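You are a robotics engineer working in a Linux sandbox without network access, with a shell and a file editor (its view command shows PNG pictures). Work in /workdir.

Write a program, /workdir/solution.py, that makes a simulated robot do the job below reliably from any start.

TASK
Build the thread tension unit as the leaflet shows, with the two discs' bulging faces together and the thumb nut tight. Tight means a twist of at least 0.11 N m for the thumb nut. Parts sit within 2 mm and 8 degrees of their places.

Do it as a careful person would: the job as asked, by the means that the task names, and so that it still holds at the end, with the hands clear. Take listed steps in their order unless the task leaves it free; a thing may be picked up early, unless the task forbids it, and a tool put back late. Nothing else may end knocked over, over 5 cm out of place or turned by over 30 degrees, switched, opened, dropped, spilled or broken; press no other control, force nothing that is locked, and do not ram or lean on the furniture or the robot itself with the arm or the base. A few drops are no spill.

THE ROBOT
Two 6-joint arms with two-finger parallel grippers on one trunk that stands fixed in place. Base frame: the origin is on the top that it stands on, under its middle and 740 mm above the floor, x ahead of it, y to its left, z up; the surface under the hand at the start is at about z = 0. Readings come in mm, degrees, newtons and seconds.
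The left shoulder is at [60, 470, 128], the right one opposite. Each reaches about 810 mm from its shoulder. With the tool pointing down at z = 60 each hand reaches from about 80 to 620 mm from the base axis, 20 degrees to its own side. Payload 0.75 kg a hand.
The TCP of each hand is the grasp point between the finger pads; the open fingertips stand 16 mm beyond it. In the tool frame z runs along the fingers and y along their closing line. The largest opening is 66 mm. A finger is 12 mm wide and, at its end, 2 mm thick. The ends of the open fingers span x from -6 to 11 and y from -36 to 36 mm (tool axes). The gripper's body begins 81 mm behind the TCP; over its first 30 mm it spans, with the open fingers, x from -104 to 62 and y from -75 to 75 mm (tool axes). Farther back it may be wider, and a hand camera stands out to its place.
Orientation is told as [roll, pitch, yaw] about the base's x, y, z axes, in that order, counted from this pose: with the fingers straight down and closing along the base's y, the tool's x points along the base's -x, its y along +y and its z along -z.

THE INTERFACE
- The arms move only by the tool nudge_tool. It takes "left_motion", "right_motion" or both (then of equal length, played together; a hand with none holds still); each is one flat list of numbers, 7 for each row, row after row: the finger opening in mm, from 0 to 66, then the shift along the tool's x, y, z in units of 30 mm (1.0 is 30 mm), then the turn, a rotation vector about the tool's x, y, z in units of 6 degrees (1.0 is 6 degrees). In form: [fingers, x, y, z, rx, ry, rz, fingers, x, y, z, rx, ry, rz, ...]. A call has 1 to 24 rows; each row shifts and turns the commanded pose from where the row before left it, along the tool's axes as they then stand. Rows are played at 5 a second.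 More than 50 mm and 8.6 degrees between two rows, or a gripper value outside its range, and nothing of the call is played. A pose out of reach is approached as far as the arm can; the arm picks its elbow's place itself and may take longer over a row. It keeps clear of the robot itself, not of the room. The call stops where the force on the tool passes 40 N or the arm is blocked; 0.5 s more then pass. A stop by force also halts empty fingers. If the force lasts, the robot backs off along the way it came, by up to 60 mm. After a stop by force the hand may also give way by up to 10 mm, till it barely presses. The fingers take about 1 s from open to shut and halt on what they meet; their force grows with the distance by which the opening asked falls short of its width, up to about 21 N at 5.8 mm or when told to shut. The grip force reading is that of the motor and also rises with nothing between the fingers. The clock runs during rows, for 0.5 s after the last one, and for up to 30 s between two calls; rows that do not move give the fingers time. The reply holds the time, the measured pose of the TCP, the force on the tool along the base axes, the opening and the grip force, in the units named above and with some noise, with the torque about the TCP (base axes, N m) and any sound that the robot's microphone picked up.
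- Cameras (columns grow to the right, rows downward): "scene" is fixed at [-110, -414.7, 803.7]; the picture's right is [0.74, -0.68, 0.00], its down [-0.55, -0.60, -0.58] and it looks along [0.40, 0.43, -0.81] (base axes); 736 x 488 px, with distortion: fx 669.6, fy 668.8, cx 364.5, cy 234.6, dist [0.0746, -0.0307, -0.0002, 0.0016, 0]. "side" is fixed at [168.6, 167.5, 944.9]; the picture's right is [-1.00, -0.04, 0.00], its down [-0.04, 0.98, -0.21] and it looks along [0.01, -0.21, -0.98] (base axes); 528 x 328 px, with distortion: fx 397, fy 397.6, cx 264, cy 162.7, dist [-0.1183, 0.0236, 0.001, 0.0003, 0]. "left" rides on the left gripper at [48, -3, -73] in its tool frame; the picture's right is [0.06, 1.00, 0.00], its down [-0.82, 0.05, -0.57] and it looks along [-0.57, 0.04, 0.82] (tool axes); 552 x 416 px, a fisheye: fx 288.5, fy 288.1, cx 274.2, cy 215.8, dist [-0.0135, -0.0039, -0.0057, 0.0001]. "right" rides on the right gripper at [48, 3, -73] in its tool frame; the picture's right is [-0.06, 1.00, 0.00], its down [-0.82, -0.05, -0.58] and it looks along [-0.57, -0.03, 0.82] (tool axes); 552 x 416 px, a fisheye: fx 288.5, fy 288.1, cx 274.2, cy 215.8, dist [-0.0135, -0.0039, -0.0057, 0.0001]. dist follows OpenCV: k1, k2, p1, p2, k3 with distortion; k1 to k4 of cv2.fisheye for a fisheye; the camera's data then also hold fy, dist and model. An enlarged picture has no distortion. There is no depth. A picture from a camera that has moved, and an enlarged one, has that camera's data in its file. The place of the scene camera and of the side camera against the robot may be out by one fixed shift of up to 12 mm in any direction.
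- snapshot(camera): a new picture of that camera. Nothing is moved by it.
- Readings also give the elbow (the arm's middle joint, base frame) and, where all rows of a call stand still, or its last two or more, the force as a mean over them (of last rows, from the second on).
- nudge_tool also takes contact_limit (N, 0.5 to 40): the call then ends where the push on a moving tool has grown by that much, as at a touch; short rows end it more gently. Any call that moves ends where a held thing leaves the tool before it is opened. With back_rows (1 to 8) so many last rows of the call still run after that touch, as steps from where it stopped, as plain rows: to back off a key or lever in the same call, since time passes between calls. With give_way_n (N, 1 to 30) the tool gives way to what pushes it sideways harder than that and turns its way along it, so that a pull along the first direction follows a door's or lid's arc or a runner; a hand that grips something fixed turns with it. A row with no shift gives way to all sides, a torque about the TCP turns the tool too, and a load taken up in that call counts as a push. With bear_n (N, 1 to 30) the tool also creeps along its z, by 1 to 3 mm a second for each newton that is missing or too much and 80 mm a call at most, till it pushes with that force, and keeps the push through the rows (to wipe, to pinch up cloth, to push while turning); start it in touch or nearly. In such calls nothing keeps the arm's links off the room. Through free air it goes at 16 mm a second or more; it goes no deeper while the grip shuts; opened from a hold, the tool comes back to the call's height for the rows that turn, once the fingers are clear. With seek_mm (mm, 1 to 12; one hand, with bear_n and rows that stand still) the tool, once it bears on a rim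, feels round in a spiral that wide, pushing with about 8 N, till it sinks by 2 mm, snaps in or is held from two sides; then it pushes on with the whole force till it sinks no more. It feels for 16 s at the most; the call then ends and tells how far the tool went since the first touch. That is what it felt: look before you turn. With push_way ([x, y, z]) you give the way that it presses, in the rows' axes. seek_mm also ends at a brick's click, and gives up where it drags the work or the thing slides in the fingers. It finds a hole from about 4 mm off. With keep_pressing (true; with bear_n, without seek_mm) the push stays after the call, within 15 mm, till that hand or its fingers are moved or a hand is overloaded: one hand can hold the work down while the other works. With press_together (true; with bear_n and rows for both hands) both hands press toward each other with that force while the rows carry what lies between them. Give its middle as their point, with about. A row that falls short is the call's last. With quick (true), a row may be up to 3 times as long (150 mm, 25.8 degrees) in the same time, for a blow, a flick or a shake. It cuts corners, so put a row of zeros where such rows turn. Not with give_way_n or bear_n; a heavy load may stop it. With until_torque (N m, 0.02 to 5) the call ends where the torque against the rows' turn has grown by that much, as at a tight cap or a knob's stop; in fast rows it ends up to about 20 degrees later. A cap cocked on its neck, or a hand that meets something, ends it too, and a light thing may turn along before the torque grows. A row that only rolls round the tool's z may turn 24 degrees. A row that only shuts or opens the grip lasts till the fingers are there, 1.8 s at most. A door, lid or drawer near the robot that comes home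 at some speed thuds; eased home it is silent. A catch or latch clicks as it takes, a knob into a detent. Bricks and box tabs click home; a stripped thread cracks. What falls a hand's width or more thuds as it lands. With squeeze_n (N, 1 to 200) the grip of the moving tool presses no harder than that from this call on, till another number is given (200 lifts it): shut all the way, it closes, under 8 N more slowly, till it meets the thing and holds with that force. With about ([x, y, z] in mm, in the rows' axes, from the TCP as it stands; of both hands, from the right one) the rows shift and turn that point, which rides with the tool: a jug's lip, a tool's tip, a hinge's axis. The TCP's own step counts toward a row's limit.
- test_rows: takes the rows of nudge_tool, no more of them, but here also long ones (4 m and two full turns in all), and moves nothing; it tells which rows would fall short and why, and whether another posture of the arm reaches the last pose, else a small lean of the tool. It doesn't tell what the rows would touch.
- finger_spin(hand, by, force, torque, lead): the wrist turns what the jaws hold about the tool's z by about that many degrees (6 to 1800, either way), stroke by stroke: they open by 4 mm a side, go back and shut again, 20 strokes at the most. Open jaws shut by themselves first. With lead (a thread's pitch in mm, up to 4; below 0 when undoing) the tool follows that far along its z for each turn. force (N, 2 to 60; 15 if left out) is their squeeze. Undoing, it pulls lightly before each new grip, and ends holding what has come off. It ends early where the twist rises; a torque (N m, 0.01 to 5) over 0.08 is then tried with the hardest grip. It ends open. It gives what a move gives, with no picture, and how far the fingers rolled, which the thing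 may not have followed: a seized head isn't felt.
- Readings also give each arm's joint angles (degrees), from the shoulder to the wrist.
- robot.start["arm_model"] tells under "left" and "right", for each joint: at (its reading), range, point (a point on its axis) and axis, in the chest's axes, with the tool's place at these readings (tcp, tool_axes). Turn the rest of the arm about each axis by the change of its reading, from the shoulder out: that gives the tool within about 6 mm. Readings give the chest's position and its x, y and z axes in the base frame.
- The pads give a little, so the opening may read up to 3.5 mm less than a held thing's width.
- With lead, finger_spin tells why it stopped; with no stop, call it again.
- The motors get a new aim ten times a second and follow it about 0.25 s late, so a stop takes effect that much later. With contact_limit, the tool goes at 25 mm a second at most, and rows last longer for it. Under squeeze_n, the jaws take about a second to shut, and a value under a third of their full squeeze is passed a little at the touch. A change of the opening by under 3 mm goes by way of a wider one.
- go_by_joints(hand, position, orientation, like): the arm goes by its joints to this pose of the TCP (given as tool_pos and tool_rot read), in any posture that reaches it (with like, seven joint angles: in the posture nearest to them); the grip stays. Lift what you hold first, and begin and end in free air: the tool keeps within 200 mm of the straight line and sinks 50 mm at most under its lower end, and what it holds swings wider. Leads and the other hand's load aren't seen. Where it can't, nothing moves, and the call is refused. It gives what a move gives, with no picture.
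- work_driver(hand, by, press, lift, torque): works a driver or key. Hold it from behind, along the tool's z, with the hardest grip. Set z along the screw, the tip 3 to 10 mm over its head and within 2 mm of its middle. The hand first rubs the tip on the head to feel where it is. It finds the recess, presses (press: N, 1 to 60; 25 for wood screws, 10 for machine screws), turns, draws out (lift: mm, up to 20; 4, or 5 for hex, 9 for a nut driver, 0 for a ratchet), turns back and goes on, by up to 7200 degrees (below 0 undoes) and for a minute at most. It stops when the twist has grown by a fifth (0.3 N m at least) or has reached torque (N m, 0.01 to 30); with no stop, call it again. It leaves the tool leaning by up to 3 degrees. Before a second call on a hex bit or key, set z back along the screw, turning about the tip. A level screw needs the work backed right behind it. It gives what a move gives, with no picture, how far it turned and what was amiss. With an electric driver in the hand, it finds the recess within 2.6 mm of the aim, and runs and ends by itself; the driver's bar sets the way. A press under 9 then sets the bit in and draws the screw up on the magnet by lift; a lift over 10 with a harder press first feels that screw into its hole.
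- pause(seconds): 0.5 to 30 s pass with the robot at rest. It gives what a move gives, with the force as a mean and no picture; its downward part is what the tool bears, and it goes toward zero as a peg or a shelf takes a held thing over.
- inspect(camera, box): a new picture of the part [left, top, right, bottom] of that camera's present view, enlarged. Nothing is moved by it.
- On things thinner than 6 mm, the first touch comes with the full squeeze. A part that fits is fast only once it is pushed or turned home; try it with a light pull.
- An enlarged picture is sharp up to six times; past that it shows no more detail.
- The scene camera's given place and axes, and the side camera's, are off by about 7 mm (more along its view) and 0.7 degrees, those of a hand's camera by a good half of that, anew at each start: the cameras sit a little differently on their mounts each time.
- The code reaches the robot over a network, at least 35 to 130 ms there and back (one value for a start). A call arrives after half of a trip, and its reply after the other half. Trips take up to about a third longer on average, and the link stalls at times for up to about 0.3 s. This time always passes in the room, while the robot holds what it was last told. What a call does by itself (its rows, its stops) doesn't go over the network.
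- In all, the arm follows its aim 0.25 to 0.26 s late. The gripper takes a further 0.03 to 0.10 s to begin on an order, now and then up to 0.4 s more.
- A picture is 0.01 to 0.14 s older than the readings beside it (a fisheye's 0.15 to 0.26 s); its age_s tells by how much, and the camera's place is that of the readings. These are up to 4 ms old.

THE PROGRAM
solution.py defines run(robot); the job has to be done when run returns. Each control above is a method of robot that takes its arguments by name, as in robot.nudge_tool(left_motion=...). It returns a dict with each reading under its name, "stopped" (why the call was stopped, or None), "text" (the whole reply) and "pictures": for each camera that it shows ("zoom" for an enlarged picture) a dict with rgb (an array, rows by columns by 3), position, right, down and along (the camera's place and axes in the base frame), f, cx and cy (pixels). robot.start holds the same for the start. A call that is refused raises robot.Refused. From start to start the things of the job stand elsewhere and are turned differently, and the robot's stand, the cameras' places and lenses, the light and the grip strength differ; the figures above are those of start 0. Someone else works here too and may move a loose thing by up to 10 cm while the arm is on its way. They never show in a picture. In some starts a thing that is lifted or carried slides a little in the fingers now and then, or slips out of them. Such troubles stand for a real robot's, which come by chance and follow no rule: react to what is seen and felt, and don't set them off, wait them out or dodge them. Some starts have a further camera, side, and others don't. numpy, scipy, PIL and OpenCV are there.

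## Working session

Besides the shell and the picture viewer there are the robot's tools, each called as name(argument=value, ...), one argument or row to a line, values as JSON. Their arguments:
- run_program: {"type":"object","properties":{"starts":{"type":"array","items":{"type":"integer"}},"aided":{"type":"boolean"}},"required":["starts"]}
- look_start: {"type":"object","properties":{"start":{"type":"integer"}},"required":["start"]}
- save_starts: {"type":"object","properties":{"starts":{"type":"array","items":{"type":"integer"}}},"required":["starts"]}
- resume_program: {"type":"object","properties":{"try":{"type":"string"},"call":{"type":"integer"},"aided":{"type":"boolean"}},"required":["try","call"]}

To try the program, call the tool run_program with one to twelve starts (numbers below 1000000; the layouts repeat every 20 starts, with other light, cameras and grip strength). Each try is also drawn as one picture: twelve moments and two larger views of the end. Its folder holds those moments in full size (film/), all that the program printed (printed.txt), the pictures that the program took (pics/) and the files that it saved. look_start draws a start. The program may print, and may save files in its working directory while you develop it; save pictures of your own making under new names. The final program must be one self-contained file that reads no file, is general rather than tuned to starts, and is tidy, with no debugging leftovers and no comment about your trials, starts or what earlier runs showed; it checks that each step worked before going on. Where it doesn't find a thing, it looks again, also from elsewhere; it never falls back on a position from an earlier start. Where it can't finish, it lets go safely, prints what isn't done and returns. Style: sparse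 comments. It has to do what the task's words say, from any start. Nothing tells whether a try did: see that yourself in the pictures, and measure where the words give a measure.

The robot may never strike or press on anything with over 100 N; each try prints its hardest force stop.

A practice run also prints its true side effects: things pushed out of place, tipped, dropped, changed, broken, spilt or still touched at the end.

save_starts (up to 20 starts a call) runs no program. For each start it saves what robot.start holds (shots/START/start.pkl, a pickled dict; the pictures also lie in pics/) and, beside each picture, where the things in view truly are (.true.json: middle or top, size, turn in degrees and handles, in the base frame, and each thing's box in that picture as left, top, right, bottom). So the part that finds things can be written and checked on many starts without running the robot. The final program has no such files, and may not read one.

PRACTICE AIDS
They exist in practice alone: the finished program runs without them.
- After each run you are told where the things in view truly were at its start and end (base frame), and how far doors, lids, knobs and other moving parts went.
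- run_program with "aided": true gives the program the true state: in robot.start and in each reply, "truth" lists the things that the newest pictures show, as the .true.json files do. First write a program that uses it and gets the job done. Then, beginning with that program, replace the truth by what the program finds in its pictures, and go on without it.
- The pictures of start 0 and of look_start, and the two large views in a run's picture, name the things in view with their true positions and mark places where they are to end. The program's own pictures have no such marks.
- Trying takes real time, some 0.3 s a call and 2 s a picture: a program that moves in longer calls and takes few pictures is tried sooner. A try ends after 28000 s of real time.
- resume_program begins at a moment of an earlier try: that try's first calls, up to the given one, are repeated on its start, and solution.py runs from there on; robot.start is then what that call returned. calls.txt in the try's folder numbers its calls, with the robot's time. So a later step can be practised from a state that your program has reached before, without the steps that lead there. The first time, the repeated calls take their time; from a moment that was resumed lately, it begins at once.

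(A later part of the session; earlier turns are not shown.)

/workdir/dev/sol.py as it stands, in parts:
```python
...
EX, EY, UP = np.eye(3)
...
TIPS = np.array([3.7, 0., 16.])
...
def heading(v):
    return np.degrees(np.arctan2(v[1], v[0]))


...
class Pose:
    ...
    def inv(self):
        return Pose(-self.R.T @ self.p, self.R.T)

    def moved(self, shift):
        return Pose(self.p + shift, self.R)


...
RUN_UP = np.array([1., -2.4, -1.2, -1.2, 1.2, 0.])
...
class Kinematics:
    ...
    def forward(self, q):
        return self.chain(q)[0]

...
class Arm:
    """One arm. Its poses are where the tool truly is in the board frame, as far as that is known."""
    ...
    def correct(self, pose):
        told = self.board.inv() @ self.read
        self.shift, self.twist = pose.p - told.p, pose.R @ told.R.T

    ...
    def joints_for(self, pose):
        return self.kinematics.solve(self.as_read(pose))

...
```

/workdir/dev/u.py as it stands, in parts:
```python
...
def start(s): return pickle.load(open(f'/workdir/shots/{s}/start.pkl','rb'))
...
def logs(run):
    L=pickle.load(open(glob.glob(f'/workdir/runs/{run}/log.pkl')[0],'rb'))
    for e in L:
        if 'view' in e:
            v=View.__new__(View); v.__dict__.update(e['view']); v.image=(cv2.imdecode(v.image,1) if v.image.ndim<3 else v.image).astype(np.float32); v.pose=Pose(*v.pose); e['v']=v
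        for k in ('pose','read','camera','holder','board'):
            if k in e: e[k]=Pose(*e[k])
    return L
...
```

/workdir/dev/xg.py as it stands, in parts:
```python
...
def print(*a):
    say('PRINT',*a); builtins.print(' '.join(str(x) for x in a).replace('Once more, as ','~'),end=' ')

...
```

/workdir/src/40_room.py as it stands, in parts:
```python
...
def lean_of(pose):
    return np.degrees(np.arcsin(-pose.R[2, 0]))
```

View /workdir/v/a.png

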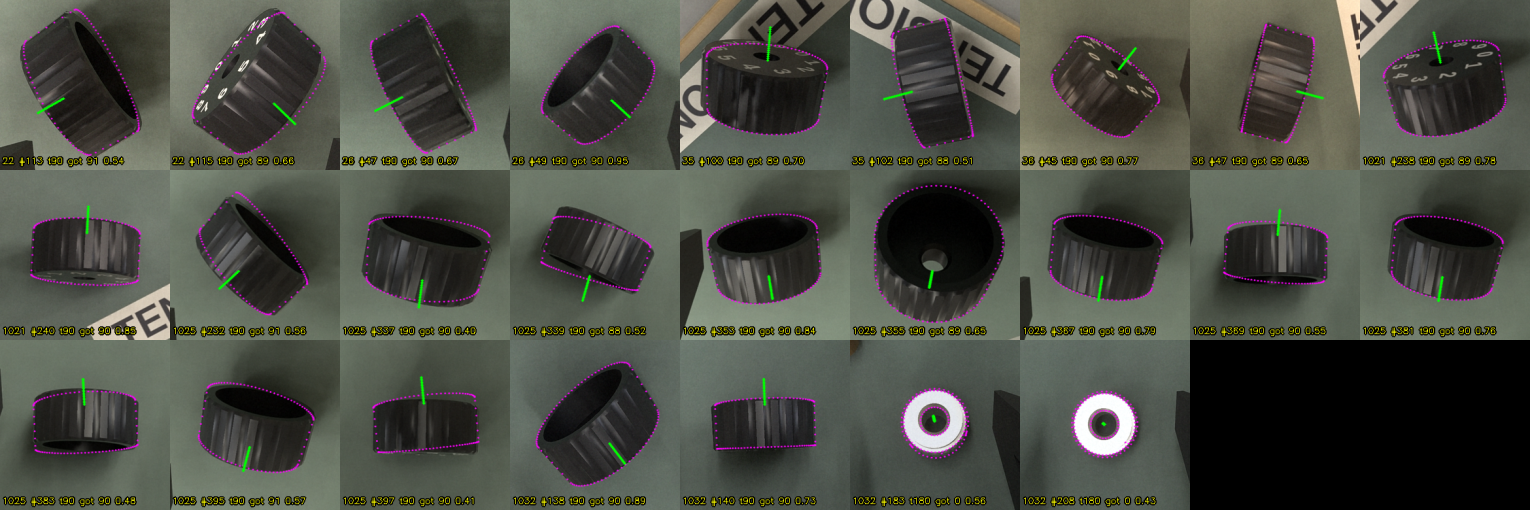

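```bash
cd /workdir && sed -n 1,43p src/40_room.py; ls runs/041_start25/film runs/041_start28/film runs/041_start32/film | tr '\n' ' '; python3 - <<'E'
import sys; sys.path.insert(0,'dev')
from u import *
for run,k in (('041_start25',152),('041_start28',96),('041_start32',113)):
    e=logs(run)[k]; P=e['pose']; print(run,e['side'],'tips',P@TIPS,'lean %.0f heading %.0f'%(lean_of(P),heading(-P.R[:,0])),'mount',P@np.array([-104,0,-81.]),'wrist',P@np.array([0,0,-200.]),'board',e['board'].p)
    print('   ',[(t['name'][-6:],(e['board'].inv()@np.array(t['centre'])).round().tolist()) for t in e['truth'] if 'mailer' not in t['name']])
E
```

```text
# ---------------------------------------------------------------- keeping clear

TRAVEL_Z, PEG_TOP = 132., 30.
BODY_POINTS, BEST_RATE = 162, 61.
PEGS = np.array([(-50, -195), (-60, 125), (5, -120), (50, -205), (-77, -117), (0, 197)], float)
# Uprights of the robot itself, in the base frame: x, y, radius, height.
UPRIGHTS = ((0, 0, 58, 60), (0, 0, 48, 130), (0, 0, 27, 2000), (60, 470, 105, 190), (60, -470, 105, 190))


def hand_points(opening):
    """Points on the outside of the fingers, the camera and the gripper's body, in the tool frame."""
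    points = []
    for h in (0, 7, 14, 25, 40, 55, 75):
        y = min(opening / 2 + 2 + .55 * h, 75)
        points.append(TIPS + grid(np.linspace(-5 - .4 * h, 5 + .25 * h, 3), [-y, -opening / 2, opening / 2, y], [-h]))
    points.append(grid([30., 50., 70.], [-25., 0., 25.], [-58., -90.]))
    points.append(grid(np.linspace(-104, 62, 9), np.linspace(-75, 75, 8), [-81., -111.]))
    return np.vstack(points)


def gap_to_upright(X, x, y, radius, height):
    return np.maximum(norm(X[..., :2] - (x, y)) - radius, X[..., 2] - height)


def gap_to_leaflet(X):
    front = MAT_CENTRE[0] + BOARD_HALF[0] + 15 + .5 * X[..., 2]
    return np.maximum(np.maximum(.9 * (front - X[..., 0]), np.abs(X[..., 1]) - 290), X[..., 2] - 275)


def gap_to_holder(X, holder):
    X = holder.inv() @ X
    block = np.maximum((np.abs(X[..., :2]) - BLOCK_HALF).max(-1), X[..., 2] - FLANGE_Z)
    return np.minimum(block, gap_to_upright(X, 0, 0, 16, STUD_TOP + 3))


def gap_to_board(X):
    return np.maximum((np.abs(X[..., :2] - MAT_CENTRE) - BOARD_HALF).max(-1), X[..., 2] - MAT_Z)


def support_at(xy):
    return MAT_Z * np.all(np.abs(xy[..., :2] - MAT_CENTRE) < BOARD_HALF, -1)


runs/041_start25/film: 00_0s.png 01_47s.png 02_100s.png 03_163s.png 04_252s.png 05_386s.png 06_536s.png 07_661s.png 08_781s.png 09_970s.png 10_1131s.png 11_1294s.png  runs/041_start28/film: 00_0s.png 01_31s.png 02_70s.png 03_93s.png 04_139s.png 05_195s.png 06_274s.png 07_370s.png 08_495s.png 09_557s.png 10_610s.png 11_704s.png  runs/041_start32/film: 00_0s.png 01_29s.png 02_72s.png 03_129s.png 04_177s.png 05_248s.png 06_343s.png 07_470s.png 08_600s.png 09_708s.png 10_756s.png 11_831s.png 041_start25 right tips [ -73.27 -237.54   42.21] lean -39 heading 180 mount [-217.97 -236.01   50.48] wrist [-211.31 -235.03  208.37] board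 [258.67  22.63   0.  ]
    [('n disc', [11.0, -3.0, 48.0]), ('n disc', [11.0, -3.0, 51.0]), ('ng cup', [-69.0, -238.0, 16.0]), ('spring', [109.0, -16.0, 20.0]), ('washer', [59.0, -208.0, 20.0]), ('d dial', [145.0, 86.0, 18.0]), ('mb nut', [-35.0, 194.0, 18.0]), ('holder', [11.0, -3.0, 51.0]), (' board', [36.0, -3.0, 13.0]), ('eaflet', [312.0, -9.0, 133.0])]
041_start28 left tips [-49.7  199.9   37.76] lean -38 heading -180 mount [-194.35  200.28   46.99] wrist [-186.64  200.92  204.84] board [269.17  15.89   0.  ]
    [('n disc', [1.0, 4.0, 47.0]), ('n disc', [1.0, 4.0, 50.0]), ('ng cup', [2.0, 4.0, 56.0]), ('spring', [1.0, 4.0, 63.0]), ('washer', [1.0, 4.0, 73.0]), ('d dial', [-50.0, 205.0, 18.0]), ('mb nut', [-124.0, 134.0, 18.0]), ('holder', [1.0, 4.0, 51.0]), (' board', [26.0, 4.0, 13.0]), ('eaflet', [293.0, 23.0, 133.0])]
041_start32 right tips [  -0.34 -271.15   47.27] lean -38 heading -179 mount [-144.91 -272.62   57.51] wrist [-136.12 -270.56  215.29] board [214.72  69.62   0.  ]
    [('n disc', [5.0, 0.0, 47.0]), ('n disc', [5.0, -1.0, 50.0]), ('ng cup', [5.0, 0.0, 56.0]), ('spring', [5.0, -1.0, 63.0]), ('washer', [5.0, -1.0, 73.0]), ('d dial', [4.0, -271.0, 18.0]), ('mb nut', [77.0, -251.0, 18.0]), ('holder', [5.0, 0.0, 51.0]), (' board', [30.0, 0.0, 13.0]), ('eaflet', [302.0, 6.0, 133.0])]
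```

View /workdir/runs/041_start28/film/07_370s.png

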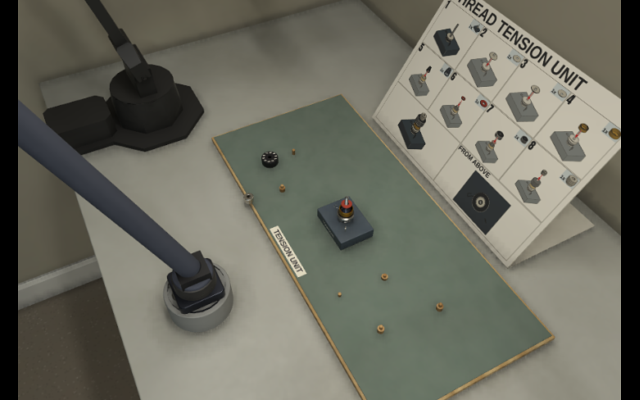

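```bash
cd /workdir && python3 - <<'E'
import sys; sys.path.insert(0,'dev')
from u import *
class R: pass
for run,k,lay in (('041_start25',152,5),('041_start28',96,8),('041_start32',113,12)):
    e=logs(run)[k]; r=R(); r.start=start(lay); A=Arm(r,e['side']); A.board=e['board']; A.read=e['read']; A.correct(e['pose'])
    for dz in (0,-25):
        q=A.joints_for(e['pose'].moved(UP*dz)); T0=A.kinematics.forward(q)
        print(run,q.round(),'runup tips',(A.kinematics.forward(q+RUN_UP)@TIPS-T0@TIPS).round())
print(A.kinematics.limits.T)
E
grep -h "STOP" runs/041_start{25,28,32}/trace.txt | cut -c1-200; grep -n "40 N\|42 N" runs/041_start25/calls.txt | head -3
```

```text
041_start25 [ 91.  -1. 139. -48.  55. -53.] runup tips [-1. 12. 19.]
041_start25 [ 91.   3. 140. -52.  51. -47.] runup tips [-1. 14. 18.]
041_start28 [ 82.  -2. 140. -52.  52. -60.] runup tips [  1. -12.  19.]
041_start28 [ 82.   3. 142. -56.  48. -53.] runup tips [  2. -14.  19.]
041_start32 [ 83.   0. 135. -50.  56. -64.] runup tips [ 1. 11. 20.]
041_start32 [ 83.   5. 137. -53.  52. -58.] runup tips [ 1. 13. 20.]
[[-175. -104.    2. -175. -105. -175.]
 [ 175.   70.  178.  175.  126.  175.]]
    STOP nudge_tool stopped in row 9 (right hand): the force on the tool passed its limit at 40 N (the readings are from after the
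    STOP nudge_tool stopped in row 7 (left hand): the force on the tool passed its limit at 42 N (the readings are from after the 
    STOP nudge_tool stopped in row 9 (right hand): the force on the tool passed its limit at 40 N (the readings are from after the
```

```bash
cd /workdir && ls && wc -l src/*.py && cat dev/xg.py
```

```text
dev
pics
runs
shots
solution.py
src
start0
v
  389 src/10_views.py
  247 src/20_arm.py
  217 src/30_parts.py
   80 src/40_room.py
  173 src/50_search.py
  183 src/60_job.py
  445 src/70_build.py
 1734 total
def tip_over(J,part):
    place=J.places[part]; h=height_of(part)
    fake=place@Pose(UP*h,FLIPPED)
    arm,R,last,turned=J.turning_grip(part,fake)
    view=J.hover(arm,part,R); fit=fit_part(view,part,place,12,2.,5.); J.settle(arm,view,part,fit)
    J.grasp(arm,part,turning_tips(part,J.places[part],R),R,last)
    J.set_down(part)
DONE=set(); _m2=Job.mount
def mount2(J,part):
    if part in (CUP,DIAL,NUT) and part not in DONE and part in J.places:
        DONE.add(part); CTX['part']='tip '+part.name; say('===== tipping',part.name)
        rng=np.random.default_rng(int(abs(J.robot.start['left_tool_pos'][0])*1000)+len(DONE)); n=1+(rng.random()<.35)
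        arm,R,onward=J.plan(part,J.places[part].p+UP*part.grip)
        J.recognise(arm,J.hover(arm,part,R),part)
        try:
            for k in range(n): tip_over(J,part)
        except TypeError: pass
        raise Trouble('T%d %s'%(n,[t[2] for t in true_of(NAMES[part])]))
    return _m2(J,part)
Job.mount=mount2
wrap(Job,'settle',lambda r,J,A,v,part,f: say('   settled tilt %.0f yaw %.0f'%(tilt_of(J.places[part].R[:,2]),heading(J.places[part].R[:,2])),'true',true_of(NAMES[part])))
_pof=fit_fallen
def fit_fallen(view,part,foot,axis):
    global fit_part
    keep_=fit_part; fit_part=_fp
    try: return _pof(view,part,foot,axis)
    finally: fit_part=keep_
def print(*a):
    say('PRINT',*a); builtins.print(' '.join(str(x) for x in a).replace('Once more, as ','~'),end=' ')

_th=Job.thread
def thread2(J,part):
    if part in (LOWER_DISC,UPPER_DISC,WASHER) and part not in DONE:
        DONE.add(part); J.retries=0; raise Trouble('R')
    return _th(J,part)
Job.thread=thread2
```

```bash
cd /workdir && cat src/60_job.py
```

```text
# ---------------------------------------------------------------- the workplace

class Workplace:
    """Knows where things are, and leads the hands among them."""

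    def __init__(self, robot):
        self.robot = robot
        self.arms = [Arm(robot, side) for side in ("left", "right")]
        self.board, self.faults, self.holder = None, Faults(), Pose()
        self.loose, self.places, self.sightings = list(PARTS), {}, {}
        self.refuted, self.failed_grips, self.unsure = [], [], None

    def park(self, arm):
        if not arm.parked:
            shoulder = arm.kinematics.shoulder
            home = arm.board.inv() @ Pose([shoulder[0] + 270, shoulder[1], 250.], attitude(0))
            arm.move(route(arm, arm.pose, home))
            arm.parked = True

    def call_in(self, arm):
        for other in self.arms:
            if other is not arm:
                self.park(other)
        if not arm.calibrated:
            self.calibrate(arm)

    def clearance(self, pose, opening, without=None):
        X = pose @ hand_points(opening)
        base = self.faults.set_right(self.board) @ X
        gaps = [gap_to_upright(base, *upright) for upright in UPRIGHTS]
        gaps += [gap_to_leaflet(X), gap_to_holder(X, self.holder) + 4, (X[:, 2] - support_at(X))[-BODY_POINTS:]]
        gaps += [gap_to_board(X) + 3] * bool(support_at(pose @ TIPS) == 0)
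        gaps += [gap_to_upright(X, *place.p[:2], radius_of(part), place.p[2] + height_of(part) + 5) + 6
                 for part, place in self.places.items() if part is not without]
        gaps += [gap_to_upright(X, *peg, 5, PEG_TOP) + 6 for peg in PEGS if norm(peg - (pose @ TIPS)[:2]) > 16]
        return min(gap.min() for gap in gaps)

    def rate(self, arm, pose, opening, part=None):
        """A score for the room and the reach that a hand has at a pose and on its way down to it."""
        spare = min(arm.spare_reach(raised(pose)), arm.spare_reach(pose))
        if spare < 8:
            return -np.inf
        room = min(self.clearance(p, opening, part) for p in (pose, pose.moved(UP * 25), raised(pose)))
        if room < 2 or not (arm.reaches(pose) and arm.reaches(raised(pose))):
            return -np.inf
        failures = sum(norm(p.p - pose.p) < 30 and norm(turn_of(p.R @ pose.R.T)) < 20 for p in self.failed_grips)
        return 3 * min(room, 10) + min(room, 22) + .3 * min(spare, 30) - 15 * failures

    def best_attitude(self, arm, tips, lean, opening, part=None):
        best, bearing = (-np.inf, None), arm.bearing(tips)
        for roll in sorted(wrapped(np.arange(0, 360, 15) - bearing), key=abs):
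            if best[0] < BEST_RATE - abs(roll) / 25:
                R = attitude(bearing + roll, lean)
                score = self.rate(arm, tool_with(TIPS, tips, R), opening, part) - abs(roll) / 25
                best = max(best, (score, R), key=first)
        return best

    def plan(self, part, tips):
        """The arm and attitude for a pick, and whether that arm can go on to the stud with it."""
        options = []
        for lean in (0, 10, 18, 22, 26, -12, -22, 35, -32):
            for arm in self.arms if abs(lean) < 30 or not options else ():
                score, R = self.best_attitude(arm, tips, lean, opening_for(part), part)
                if R is not None:
                    at_stud = tool_with(TIPS, self.holder.p, attitude(arm.bearing(self.holder.p), lean))
                    spare = arm.spare_reach(raised(at_stud))
                    onward = spare > 8 and (part is not NUT or lean == 0)
                    score += .4 * min(spare, 32) if onward else -100
                    options.append((score - .55 * abs(lean) - 1.2 * max(lean - 18, 0), arm, R, onward))
        if not options:
            raise Trouble("no hand can get at the " + part.name)
        return max(options, key=first)[1:]

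    def sight(self, arm):
        """Corrects the hand's pose by what its camera shows of the board."""
        view, model, best = arm.picture(), board_outline(self.holder), None
        for doubt, reaches in (((2., .5), (12,)), ((6., 1.5), (36, 22, 12)), ((15., 2.5), (60, 40, 25, 12))):
            fit = fit_pose([view], model, Pose(), np.repeat(doubt, 3), reaches + (6, 4, 2), arm.pose.p)
            if best is None or not arm.calibrated or fit.count > 1.25 * best.count + 8:
                best = fit
        if best.count >= 25:
            arm.correct(best.pose.inv() @ arm.pose)
        if best.count >= 45:
            arm.remember_error(best.sd * (1 if best.count > 55 and best.sd[:3].max() < 1.3 else 2.5))
        return best

    def visit(self, arm, pose, opening=None):
        """Brings a hand to a pose from wherever it is, and finds where it has truly got to."""
        self.call_in(arm)
        arm.expect_error(pose)
        arm.land(arm.within_reach(pose), opening, via=route(arm, arm.pose, pose), learn=1.)
        self.sight(arm)

    def sight_holder(self, arm, views, doubt, reaches):
        """Measures the holder against the hand. It stands level on the mat, so the rest is the hand's error."""
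        fit = fit_pose(views, block_outline, self.holder, [doubt, doubt, 1.5, .2, .2, doubt], reaches)
        if fit.count < 35 or fit.sd[:2].max() > 1.:
            return False
        self.holder = level(fit.pose)
        arm.correct(self.holder @ fit.pose.inv() @ arm.pose)
        return True

    def calibrate(self, arm):
        """Finds where the hand truly is, and where its fingertips are before its camera."""
        side, measured = np.sign(arm.kinematics.shoulder[1]), False
        for x, y, z in ((-20, 150, 140), (-20, 80, 150), (30, 190, 140), (-40, 230, 140), (0, 120, 170)):
            tips = np.array([x, side * y, z], float)
            pose = tool_with(TIPS, tips, attitude(arm.bearing(tips)))
            if not arm.reaches(pose):
                continue
            arm.expect_error(pose)
            arm.move(route(arm, arm.pose, pose), opening=45)
            arm.set_fingers(45)
            if not measured:
                fit = find_fingertips(arm.close_up().seen_from(arm.camera), arm.opening)
                measured = fit.share > .55
                if measured:
                    arm.camera = arm.camera.moved(TIPS - fit.pose.p)
            fit = self.sight(arm)
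            if measured and fit.count > 80 and fit.sd[:3].max() < 2.5:
                arm.calibrated = True
                return
        raise Trouble("the %s hand could not find its bearings" % arm.side)

    def lookouts(self):
        """Cameras with their views of the work: the fixed ones first, then the hands' from many places."""
        for arm in self.arms:
            self.park(arm)
        placed = False
        for camera in ("scene", "side"):
            if camera in self.robot.start["pictures"]:
                view = View(self.robot.snapshot(camera=camera)["pictures"][camera])
                fit = find_board(view)
                if fit.count < 100 or fit.sd[:2].max() > 8:
                    continue
                if not placed and (self.board is None or norm((fit.pose.p - self.board.p)[:2]) > 40):
                    self.board, self.faults = level(fit.pose), Faults()
                    for arm in self.arms:
                        arm.board, arm.faults, arm.calibrated = self.board, self.faults, False
                placed = True
                yield camera, view.seen_from(fit.pose.inv() @ view.pose)
        if self.board is None:
            return
        for tips in LOOKOUTS:
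            options = [(*self.best_attitude(arm, tips, lean, 66), arm) for arm in self.arms for lean in (0, 15)]
            _, R, arm = max(options, key=first)
            if R is not None:
                self.visit(arm, tool_with(TIPS, tips, R))
                yield arm.side, arm.picture()

    def enlarged(self, camera, view, box):
        return View(self.robot.inspect(camera=camera, box=box)["pictures"]["zoom"], view).seen_from(view.pose)

    def locate_holder(self, camera, view):
        guess = find_holder(view)
        if guess is None:
            return False
        near = self.enlarged(camera, view, box_around(view, guess.p + UP * 25, 90))
        guesses = [guess @ Pose(shift, turn(UP * yaw)) for shift in grid([-8, 8], [-8, 8], [0]) for yaw in (0, 90)]
        fits = [fit_pose([near], holder_outline, g, [8, 8, .5, .1, .1, 8], (30, 20, 12, 6, 4, 2)) for g in guesses]
        fit = max(fits, key=lambda f: f.share + .05 * (norm(f.pose.p - self.holder.p) < 5))
        if fit.share > .35:
            self.holder = level(fit.pose)
        return fit.share > .35

    def survey(self, wanted):
        """Looks from one place after another till the holder and the wanted parts are surely found."""
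        found, chosen, holder_found = [], {}, False
        for camera, view in self.lookouts():
            holder_found = holder_found or self.locate_holder(camera, view)
            if wanted:
                area = search_area()
                area = area[norm(area - view.pose.p) < (330 if view.lens == "fisheye" else np.inf)]
                for box in tiles(view, area):
                    tile = self.enlarged(camera, view, box)
                    found += find_parts(tile, area_of(tile, area), self.holder, self.unsure)
                chosen = allot(self.loose, found, self.refuted)
                self.sightings.update(chosen)
                self.places.update({part: Pose(sighting.place) for part, sighting in chosen.items()})
            if holder_found and all(part in chosen and chosen[part].score > .6 for part in wanted):
                return
        if not holder_found:
            raise Trouble("the holder is not to be seen")
```

```bash
cd /workdir && cat src/70_build.py
```

```text
# ---------------------------------------------------------------- the job

TIGHT, TWISTS = .11, (.1, .115, .13, .14, .15, .15, .16)
SWING, LEANS, ATTEMPTS = 125, (-38, 47), 8
# The points of the tool that are set on a part's middle: the pads' middle, and near the wrist's axis for spinning.
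PADS, AXLE = TIPS - EX * .7, np.array([.6, 0, TIPS[2]])


def turning_tips(part, place, R):
    """Where leaning fingertips go to hold a part by its widest band."""
    band = place @ (UP * (4. if part is SPRING else np.mean([z for _, z in part.hull[-2:]])))
    return band + R[:, 2] * min(4., (band[2] - support_at(band) - 5 * abs(R[2, 0])) / -R[2, 2])


class Job(Workplace):
    def __init__(self, robot):
        super().__init__(robot)
        self.carrier, self.held, self.held_share = None, None, 1.
        self.first_held, self.last_lean, self.retries = None, 0., 0
        self.misses, self.on_stud, self.twist = 0, False, 0.
        self.mishaps = (Trouble, robot.Refused, ValueError, cv2.error)

    # ------------------------------------------------------------ taking and putting down

    def hover(self, arm, part, R):
        """Holds the open hand over a part and gives a close-up of it."""
        place = self.places[part]
        middle, low = middle_of(part, place), underside(part, place)
        top = max(2 * middle[2] - low, low + 1.5 * radius_of(part) * (part is self.unsure))
        self.visit(arm, tool_with(PADS, np.r_[middle[:2], top + 12], R), opening_for(part, 11))
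        return arm.close_up()

    def settle(self, arm, view, part, fit):
        """Notes a part's place. It rests on its support, so a small gap is the hand's own error."""
        place, gap = at_rest(view, part, fit)
        error = UP * np.clip(gap, -6, 6)
        arm.correct(arm.pose.moved(-error))
        self.places[part] = place.moved(-error)

    def recognise(self, arm, view, part):
        """Makes sure of a part in a close-up and measures its place."""
        guess, search, least = Pose(self.sightings[part].place), 12, .58
        found = [s for s in find_parts(view, (guess.p[:2] - 22, guess.p[:2] + 22), self.holder, self.unsure)
                 if s.part is kind_of(part) and norm((s.place - guess.p)[:2]) < 25]
        if found:
            guess, search, least = Pose(max(found, key=first).place), 6, .45
            if part is SPRING:
                earlier = self.sightings[part]
                R = spring_attitude([(view, guess.p + UP * 9), (earlier.view, earlier.place + UP * 9)])
                guess = Pose(guess.p + UP * 9 - R[:, 2] * 9, R)
        fit = fit_part(view, part, guess, search, 3., 5. if lies(guess) else .6)
        if part is self.unsure and (fit.share < .6 or (part is DIAL and digits_agree(view, fit.pose) < 0)):
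            fit, least = fit_fallen(view, part, guess.p, self.places[part].R[:, 2] * lies(self.places[part])), .36
        if fit.share < least or (part in BULGE and BULGE[part] * bulge_of(view, fit.pose) < 0):
            self.refuted.append((part, self.sightings[part].place))
            self.failed_grips.append(tool_with(TIPS, guess.p, arm.pose.R))
            raise Trouble("the %s is not where it was seen" % part.name)
        self.settle(arm, view, part, fit)

    def grasp(self, arm, part, tips, R, last_lean):
        """Grips a part and lifts it. Where the fingertips must go down to its support, they feel for that.

        last_lean is the hand's lean for setting it down again.
        """
        floor = support_at(tips) + 5 * abs(R[2, 0])
        feel = tips[2] < floor + 1
        pose = tool_with(AXLE if part is NUT else PADS, np.r_[tips[:2], floor - 4] if feel else tips, R)
        roomy = self.clearance(pose.moved(UP * 4 * feel), opening_for(part, 11), part) > 8
        opening, allowed = opening_for(part, 11 if roomy else 7), np.array([.7 if part is NUT else 1.2, 1.5, .8])
        self.failed_grips.append(pose)
        self.doubt_attitude(part)
        miss = np.zeros(3)
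        for attempt in range(8):
            before, miss = miss, arm.land(pose, opening, learn=0. if feel else .7, blocked=4.)
            if miss[2] > 4 + 6 * feel and attempt:
                raise Trouble("something is in the way at the " + part.name)
            if miss[2] < 10 if feel else np.all(np.abs(miss @ R) < allowed + .1 * attempt):
                break
            if not feel and .8 < miss[2] < 4 and abs(miss[2] - before[2]) < .35:
                # Aiming lower made no difference, so the fingertips stand on the support.
                pose = pose.moved(UP * (miss[2] + .7))
        if feel:
            arm.slide(arm.pose)
        self.carrier, self.held, self.held_share = arm, arm.pose.inv() @ self.places.pop(part), .83
        self.first_held, self.last_lean, self.retries, self.on_stud = self.held, last_lean, 0, False
        arm.set_fingers(0)
        self.check_grip(part)
        arm.slide(arm.pose.moved(UP * 20))
        self.check_grip(part)
        self.failed_grips.pop()

    def doubt_attitude(self, part):
        """From now on the part may lie any way up."""
        self.unsure = part if part in (CUP, DIAL, NUT) else None

    def grips(self, part):
        return abs(self.carrier.opening + 1.5 - 2 * radius_of(part)) < 3.2

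    def check_grip(self, part):
        if not self.grips(part):
            raise Trouble("the %s is not in the fingers" % part.name)

    def pick(self, part):
        """Takes a part up so that it can go on to the stud, if need be by way of another place."""
        for _ in range(8):
            arm, R, onward = self.plan(part, self.places[part].p + UP * part.grip)
            if not arm.calibrated:
                self.call_in(arm)
                continue
            self.recognise(arm, self.hover(arm, part, R), part)
            if lies(self.places[part]):
                self.stand_up(part)
                continue
            self.grasp(arm, part, self.places[part].p + UP * (part.grip + .6), R, lean_of(Pose(R=R)))
            if onward:
                self.retries = 2
                return
            self.set_down(part)
        raise Trouble("the %s could not be taken up" % part.name)

    def turning_grip(self, part, place):
        """The arm, attitude and last lean by which a part is turned farthest towards upright, and how far that is."""
        tilt, options = tilt_of(place.R[:, 2]), []
        ways = ((1, LEANS[0]), (1, LEANS[0] + 8), (-1, LEANS[1]), (-1, LEANS[1] - 8), (1, 0), (-1, 0))
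        for arm in self.arms:
            for yaw in range(0, 360, 20) if tilt > 165 else [heading(place.R[:, 2])]:
                for sense, lean in ways:
                    R = attitude(yaw + 90 - 90 * sense, lean)
                    last = np.clip(lean + sense * tilt, *LEANS) if lean or tilt < 65 else 0
                    score = self.rate(arm, tool_with(PADS, turning_tips(part, place, R), R), opening_for(part), part)
                    options.append((score + .3 * abs(last - lean), arm, R, last, abs(last - lean)))
        score, *grip = max(options, key=first)
        return grip if score > -np.inf else [None] * 4

    def stand_up(self, part):
        """Grips a lying part with the hand leaning one way and sets it down leaning the other.

        A part that is upside down takes two such turns. Where there is no room, it is only laid in a better place.
        """
        arm, R, last_lean, _ = self.turning_grip(part, self.places[part])
        if arm is None:
            raise Trouble("no hand can get at the lying " + part.name)
        view = self.hover(arm, part, R)
        fit = fit_part(view, part, self.places[part], 12, 2., 5.)
        if fit.share < .33:
            raise Trouble("the %s is not where it was seen" % part.name)
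        self.settle(arm, view, part, fit)
        self.grasp(arm, part, turning_tips(part, self.places[part], R), R, last_lean)
        self.set_down(part)

    def free_place(self, part):
        """A place on the mat and an attitude of the hand that leave the held part well set for what comes next."""
        arm, options = self.carrier, []
        for x, y in grid(np.arange(-80., 121, 40), np.arange(-240., 241, 40)):
            spot = np.array([x, y, MAT_Z])
            others = [norm(spot - place.p) for place in self.places.values()]
            if min(gap_to_holder(spot, self.holder), *norm(spot[:2] - PEGS), *others) > 45:
                for roll in range(-150, 151, 30):
                    R = attitude(arm.bearing(spot) + roll, self.last_lean)
                    score = self.rate(arm, tool_with(TIPS, spot + UP * 5, R), opening_for(part))
                    options.append((score - abs(roll) / 25 - norm(spot - arm.pose.p) / 100, spot, R))
        options = [option[1:] for option in sorted(options, key=first, reverse=True) if option[0] > -np.inf]
        for spot, R in options[:150]:
            place = resting(part, spot, R @ self.held.R)
            if self.turning_grip(part, place)[3] if lies(place) else self.plan(part, spot + UP * part.grip)[2]:
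                return spot, R
        if not options:
            raise Trouble("there is no free place for the " + part.name)
        return options[0]

    def set_down(self, part):
        arm, self.held = self.carrier, Pose(self.held.p, self.first_held.R)
        spot, R = self.free_place(part)
        self.visit(arm, tool_with(middle_of(part, self.held), spot + UP * (radius_of(part) + 20), R))
        self.see_held(arm.close_up(), part, 4)
        arm.slide(arm.pose.moved(-UP * (underside(part, arm.pose @ self.held) - MAT_Z + 4)), step=2.)
        place = arm.pose @ self.held
        foot = np.r_[middle_of(part, place)[:2], MAT_Z]
        self.places[part] = resting(part, foot, place.R)
        self.let_go(opening_for(part), 40)
        self.sightings[part] = Sighting(1., part, foot, arm.close_up())

    def let_go(self, opening, rise):
        arm, self.carrier = self.carrier, None
        arm.set_fingers(opening)
        arm.rise(rise)

    # ------------------------------------------------------------ on to the stud

    def see_held(self, view, part, search):
        self.check_grip(part)
        arm = self.carrier
        guess = arm.pose @ self.held
        fit, doubt = fit_part(view, part, guess, search, 1.5), 2.
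        if fit.share < self.held_share - (.1 if search > 2 else .17):
            other = fit_tilted(view, part, guess, arm.pose)
            # A small tilt may only seem to fit better, most of all with the spring's uneven outline.
            tilted = tilt_of(guess.R.T @ other.pose.R[:, 2]) > (14 if part is SPRING else 70 / radius_of(part))
            if other.share > fit.share + (.07 if tilted else .15) and (tilted or part is not SPRING or fit.share < .5):
                fit, doubt = other, 5.
        if fit.share < .4:
            raise Trouble("the %s is not seen in the fingers" % part.name)
        self.held, self.held_share = arm.pose.inv() @ weighed(view, part, fit, guess.p[2], doubt), fit.share

    def check_level(self, part):
        if tilt_of(self.first_held.R.T @ self.held.R[:, 2]) > 12:
            self.retries = 0
            raise Trouble("the %s has tilted in the fingers" % part.name)

    def see_holder(self, arm, views, doubt, reaches):
        if not self.sight_holder(arm, views, doubt, reaches):
            raise Trouble("the holder is not where it was seen")

    def off_stud(self):
        return self.carrier.pose @ self.held.p - self.stud_tip()

    def stud_tip(self):
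        """Where to aim. Depth is what the camera judges worst, so after a miss that is varied."""
        ahead = turn(UP * self.carrier.bearing(self.holder.p)) @ EX
        return self.holder.p + UP * STUD_TOP + ahead * (0, 1.2, -1.2)[self.misses % 3]

    def over_stud(self, height, roll):
        """The pose of the tool that holds the part upright over the stud's tip."""
        R = attitude(self.carrier.bearing(self.holder.p) + roll)
        axis = R @ self.held.R[:, 2]
        R = turn_between(axis, UP) @ R if tilt_of(axis) > 3 else R
        return tool_with(self.held.p, self.stud_tip() + UP * height, R)

    def align(self, part, roll):
        arm = self.carrier
        self.visit(arm, self.over_stud(14, roll))
        wide, near = arm.lens.seen_from(arm.pose @ arm.camera), arm.close_up()
        self.see_held(near, part, 4)
        self.check_level(part)
        self.see_holder(arm, [wide, near], 5., (30, 20, 12, 6, 4, 2))
        for attempt in range(30):
            miss, allowed = arm.land(self.over_stud(2.8, roll), learn=.7 if attempt < 3 else .35), .55 + .03 * attempt
            if norm(miss[:2]) < allowed + .2:
                near = arm.close_up()
                self.see_held(near, part, 1.5)
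                if not self.sight_holder(arm, [near], 1., (8, 5, 3, 2)):
                    self.see_holder(arm, [arm.picture(), near], 2., (12, 6, 4, 2))
                if norm(self.off_stud()[:2]) < allowed:
                    return
        raise Trouble("the %s could not be lined up with the stud" % part.name)

    def put_over(self, part, depth):
        arm = self.carrier
        for _ in range(3):
            arm.dip(self.off_stud()[2] + depth)
            self.see_held(arm.close_up(), part, 3)
            if norm(self.off_stud()[:2]) > (3.8 if part is SPRING else 2.5):
                break
            if self.off_stud()[2] < 1.5 - depth:
                return
        self.misses += 1
        self.check_level(part)
        raise Trouble("the %s did not go over the stud" % part.name)

    def thread(self, part):
        arm = self.carrier
        self.align(part, 0)
        self.put_over(part, 14 if part is DIAL else 6)
        R = self.over_stud(0, 0).R
        tips = TIPS + grid([-5., 5.], [-radius_of(part) - 6, radius_of(part) + 6], [0.])
        low = max(part.seat + .8, part.ledge + 1.5 - ((tips - self.held.p) @ R[2]).min())
        arm.slide(tool_with(self.held.p, self.holder.p + UP * low, R))
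        self.let_go(opening_for(part), max(15., STUD_TOP + 12 - (arm.pose @ TIPS)[2]))
        self.on_stud = True
        for roll in (70, -20, None):
            if self.is_seated(arm, part):
                return
            if roll is not None:
                arm = self.look_again(part, roll)
        raise Trouble("the %s is not seated on the stud" % part.name)

    def look_again(self, part, roll):
        """Brings an upright hand over the stud. A spring may stand on the cup's rim, so it is centred on the way."""
        def pose_for(arm, z):
            return tool_with(PADS, self.holder.p + UP * z, attitude(arm.bearing(self.holder.p) + roll))

        arm = max(self.arms, key=lambda a: a.spare_reach(pose_for(a, TRAVEL_Z)))
        above = pose_for(arm, STUD_TOP + 10)
        self.visit(arm, above, 40)
        if self.sight_holder(arm, [arm.close_up()], 3., (20, 12, 6, 4, 2)) and part is SPRING:
            arm.land(pose_for(arm, part.ledge + 5))
            arm.set_fingers(2 * radius_of(part) - 2)
            arm.set_fingers(40)
            arm.slide(above, step=12.)
        return arm

    def is_seated(self, arm, part):
        view = arm.close_up()
        self.sight_holder(arm, [view], 2., (12, 6, 4, 2))
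        seat = self.holder.moved(UP * part.seat)
        view = view.seen_from(seat.inv() @ arm.pose @ arm.camera)
        if part is SPRING:
            def blue(*heights):
                X = np.vstack([circle(6, z, 36, None, 1., view.pose.p, (30, 70)).X for z in heights])
                return blueness(view, sample(view.image, view.project(X)[None])).mean()
            return blue(*np.arange(11, 16, .5)) > .3 and blue(*np.arange(28, 33, .5)) < .58
        fit = fit_part(view, part, Pose(), 2.5, 1.)
        return fit.share > .58 and norm(fit.pose.p[:2]) < 3 and abs(fit.pose.p[2]) < 3.5

    # ------------------------------------------------------------ the thumb nut

    def see_nut(self, arm, nut):
        view = arm.close_up()
        fit = fit_part(view, NUT, Pose(nut), 6, 1.)
        if fit.share < .35 or not NUT.seat - 4 < fit.pose.p[2] < STUD_TOP + 2:
            raise Trouble("the thumb nut is not on the stud")
        nut = weighed(view, NUT, fit, nut[2], 2.5).p
        self.holder.p[:2] = nut[:2]
        return nut

    def regrip(self, arm, nut, pads):
        """Sets the open fingers round the nut, unless they are there already."""
        R, tips = attitude(heading(-arm.pose.R[:, 0])), nut + UP * 5.5
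        for attempt in range(10):
            miss = arm.pose @ pads - tips
            if norm(miss[:2]) < .7 + .06 * attempt and abs(miss[2]) < 1.3:
                return
            arm.land(tool_with(pads, tips, R), 40, learn=.5)

    def spin(self, arm, wait):
        """A long stroke about the wrist's axis; tells whether the nut turned freely."""
        arm.aim = arm.aim.moved(-UP * .5)
        free = arm.roll(arm.wrist + SWING, 0, wait, until_torque=.08)
        arm.roll(arm.wrist - SWING, 32, 2)
        return free

    def wrench(self, arm, twist):
        """A short stroke with the nut in the middle of the pads; tells whether the nut took the twist."""
        arm.roll(4, 32, 0)
        arm.play([], 0, rest=6)
        centre = PADS * (1, 1, 0)
        stroke = [arm.aim @ Pose(centre - turn(UP * a) @ centre, turn(UP * a)) for a in range(3, 37, 3)]
        taken = not arm.play(stroke, rest=0, until_torque=twist) and "torque" in arm.stopped
        arm.roll(arm.wrist - SWING, 32, 2)
        return taken

    def screw_on(self):
        """Runs the nut down and tightens it step by step; gives the twist that it took."""
        arm = self.carrier
        if arm is None:
            arm = self.look_again(NUT, SWING)
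            nut = self.see_nut(arm, self.holder.p + UP * (NUT.seat + 3))
        else:
            self.align(NUT, SWING)
            arm.dip(self.off_stud()[2] + 5)
            nut, self.carrier, self.on_stud = self.holder.p + UP * (STUD_TOP - 4), None, True
            self.spin(arm, 0)
        firm, taken, slips = False, [0.], 0
        for _ in range(40):
            nut = self.see_nut(arm, nut)
            if firm and nut[2] < NUT.seat + 2:
                self.regrip(arm, nut, PADS)
                twist = TWISTS[len(taken) - 1]
                if self.wrench(arm, twist):
                    taken.append(twist)
                else:
                    firm, slips = len(taken) > 1, slips + 1
                patience = 1 if taken[-1] > 1.25 * TIGHT else 5 if taken[-1] > TIGHT else 10
                if len(taken) > len(TWISTS) or slips > patience:
                    break
            else:
                self.regrip(arm, nut, AXLE)
                firm = not self.spin(arm, 4)
                nut = nut - UP * .7 * (not firm)
        arm.rise(30)
        return taken[-1]

    # ------------------------------------------------------------ all of it

    def mount(self, part):
        if self.carrier is None and part not in self.places:
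            self.survey([part] if self.sightings else self.loose)
        if part in self.places and not (self.on_stud and self.sightings[part].score < .6):
            self.pick(part)
        elif self.carrier is None and not self.on_stud:
            self.refuted = []
            self.doubt_attitude(part)
            raise Trouble("the %s is not to be seen" % part.name)
        if part is NUT:
            self.twist = self.screw_on()
        elif self.on_stud:
            print("The %s went over the stud and lies nowhere else, but its seat is not clear to see." % part.name)
        else:
            self.thread(part)

    def recover(self, part):
        """Draws the hands back and forgets what may have moved. A part in a poor grip is set down to be taken anew."""
        if self.carrier is not None and not self.grips(part):
            self.carrier = None
        for arm in self.arms:
            arm.lag = np.clip(arm.lag, -1.5, 1.5)
            if not arm.parked:
                if arm is not self.carrier:
                    arm.set_fingers(max(arm.opening, opening_for(part)))
                arm.rise(raised(arm.pose).p[2] - arm.pose.p[2])
        self.places.pop(part, None)
        if self.carrier is not None:
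            self.survey([])
            self.retries -= 1
            if self.retries < 0:
                self.set_down(part)

    def build(self):
        for part in PARTS:
            self.misses, self.on_stud = 0, False
            for attempt in range(ATTEMPTS):
                try:
                    if attempt:
                        self.recover(part)
                    self.mount(part)
                    break
                except self.mishaps as mishap:
                    if attempt == ATTEMPTS - 1:
                        raise
                    print("Once more, as %s." % mishap)
            self.loose.remove(part)
            self.places.pop(part, None)

    def leave(self):
        if self.carrier is not None and self.grips(self.loose[0]):
            self.set_down(self.loose[0])
        for arm in self.arms:
            if not arm.parked:
                arm.set_fingers(max(arm.opening, 40))
                self.park(arm)


def run(robot):
    job = Job(robot)
    for step in (job.build, job.leave):
        try:
            step()
        except job.mishaps as mishap:
            print("Stopped, as %s." % mishap)
    if job.loose:
        print("Not done: %s." % ", ".join("fitting the " + part.name for part in job.loose))
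    elif job.twist < TIGHT:
        print("Not done: all parts are on, but the thumb nut is not tight.")
    else:
        print("The unit is built, and the thumb nut took a twist of %.3f N m." % job.twist)
```

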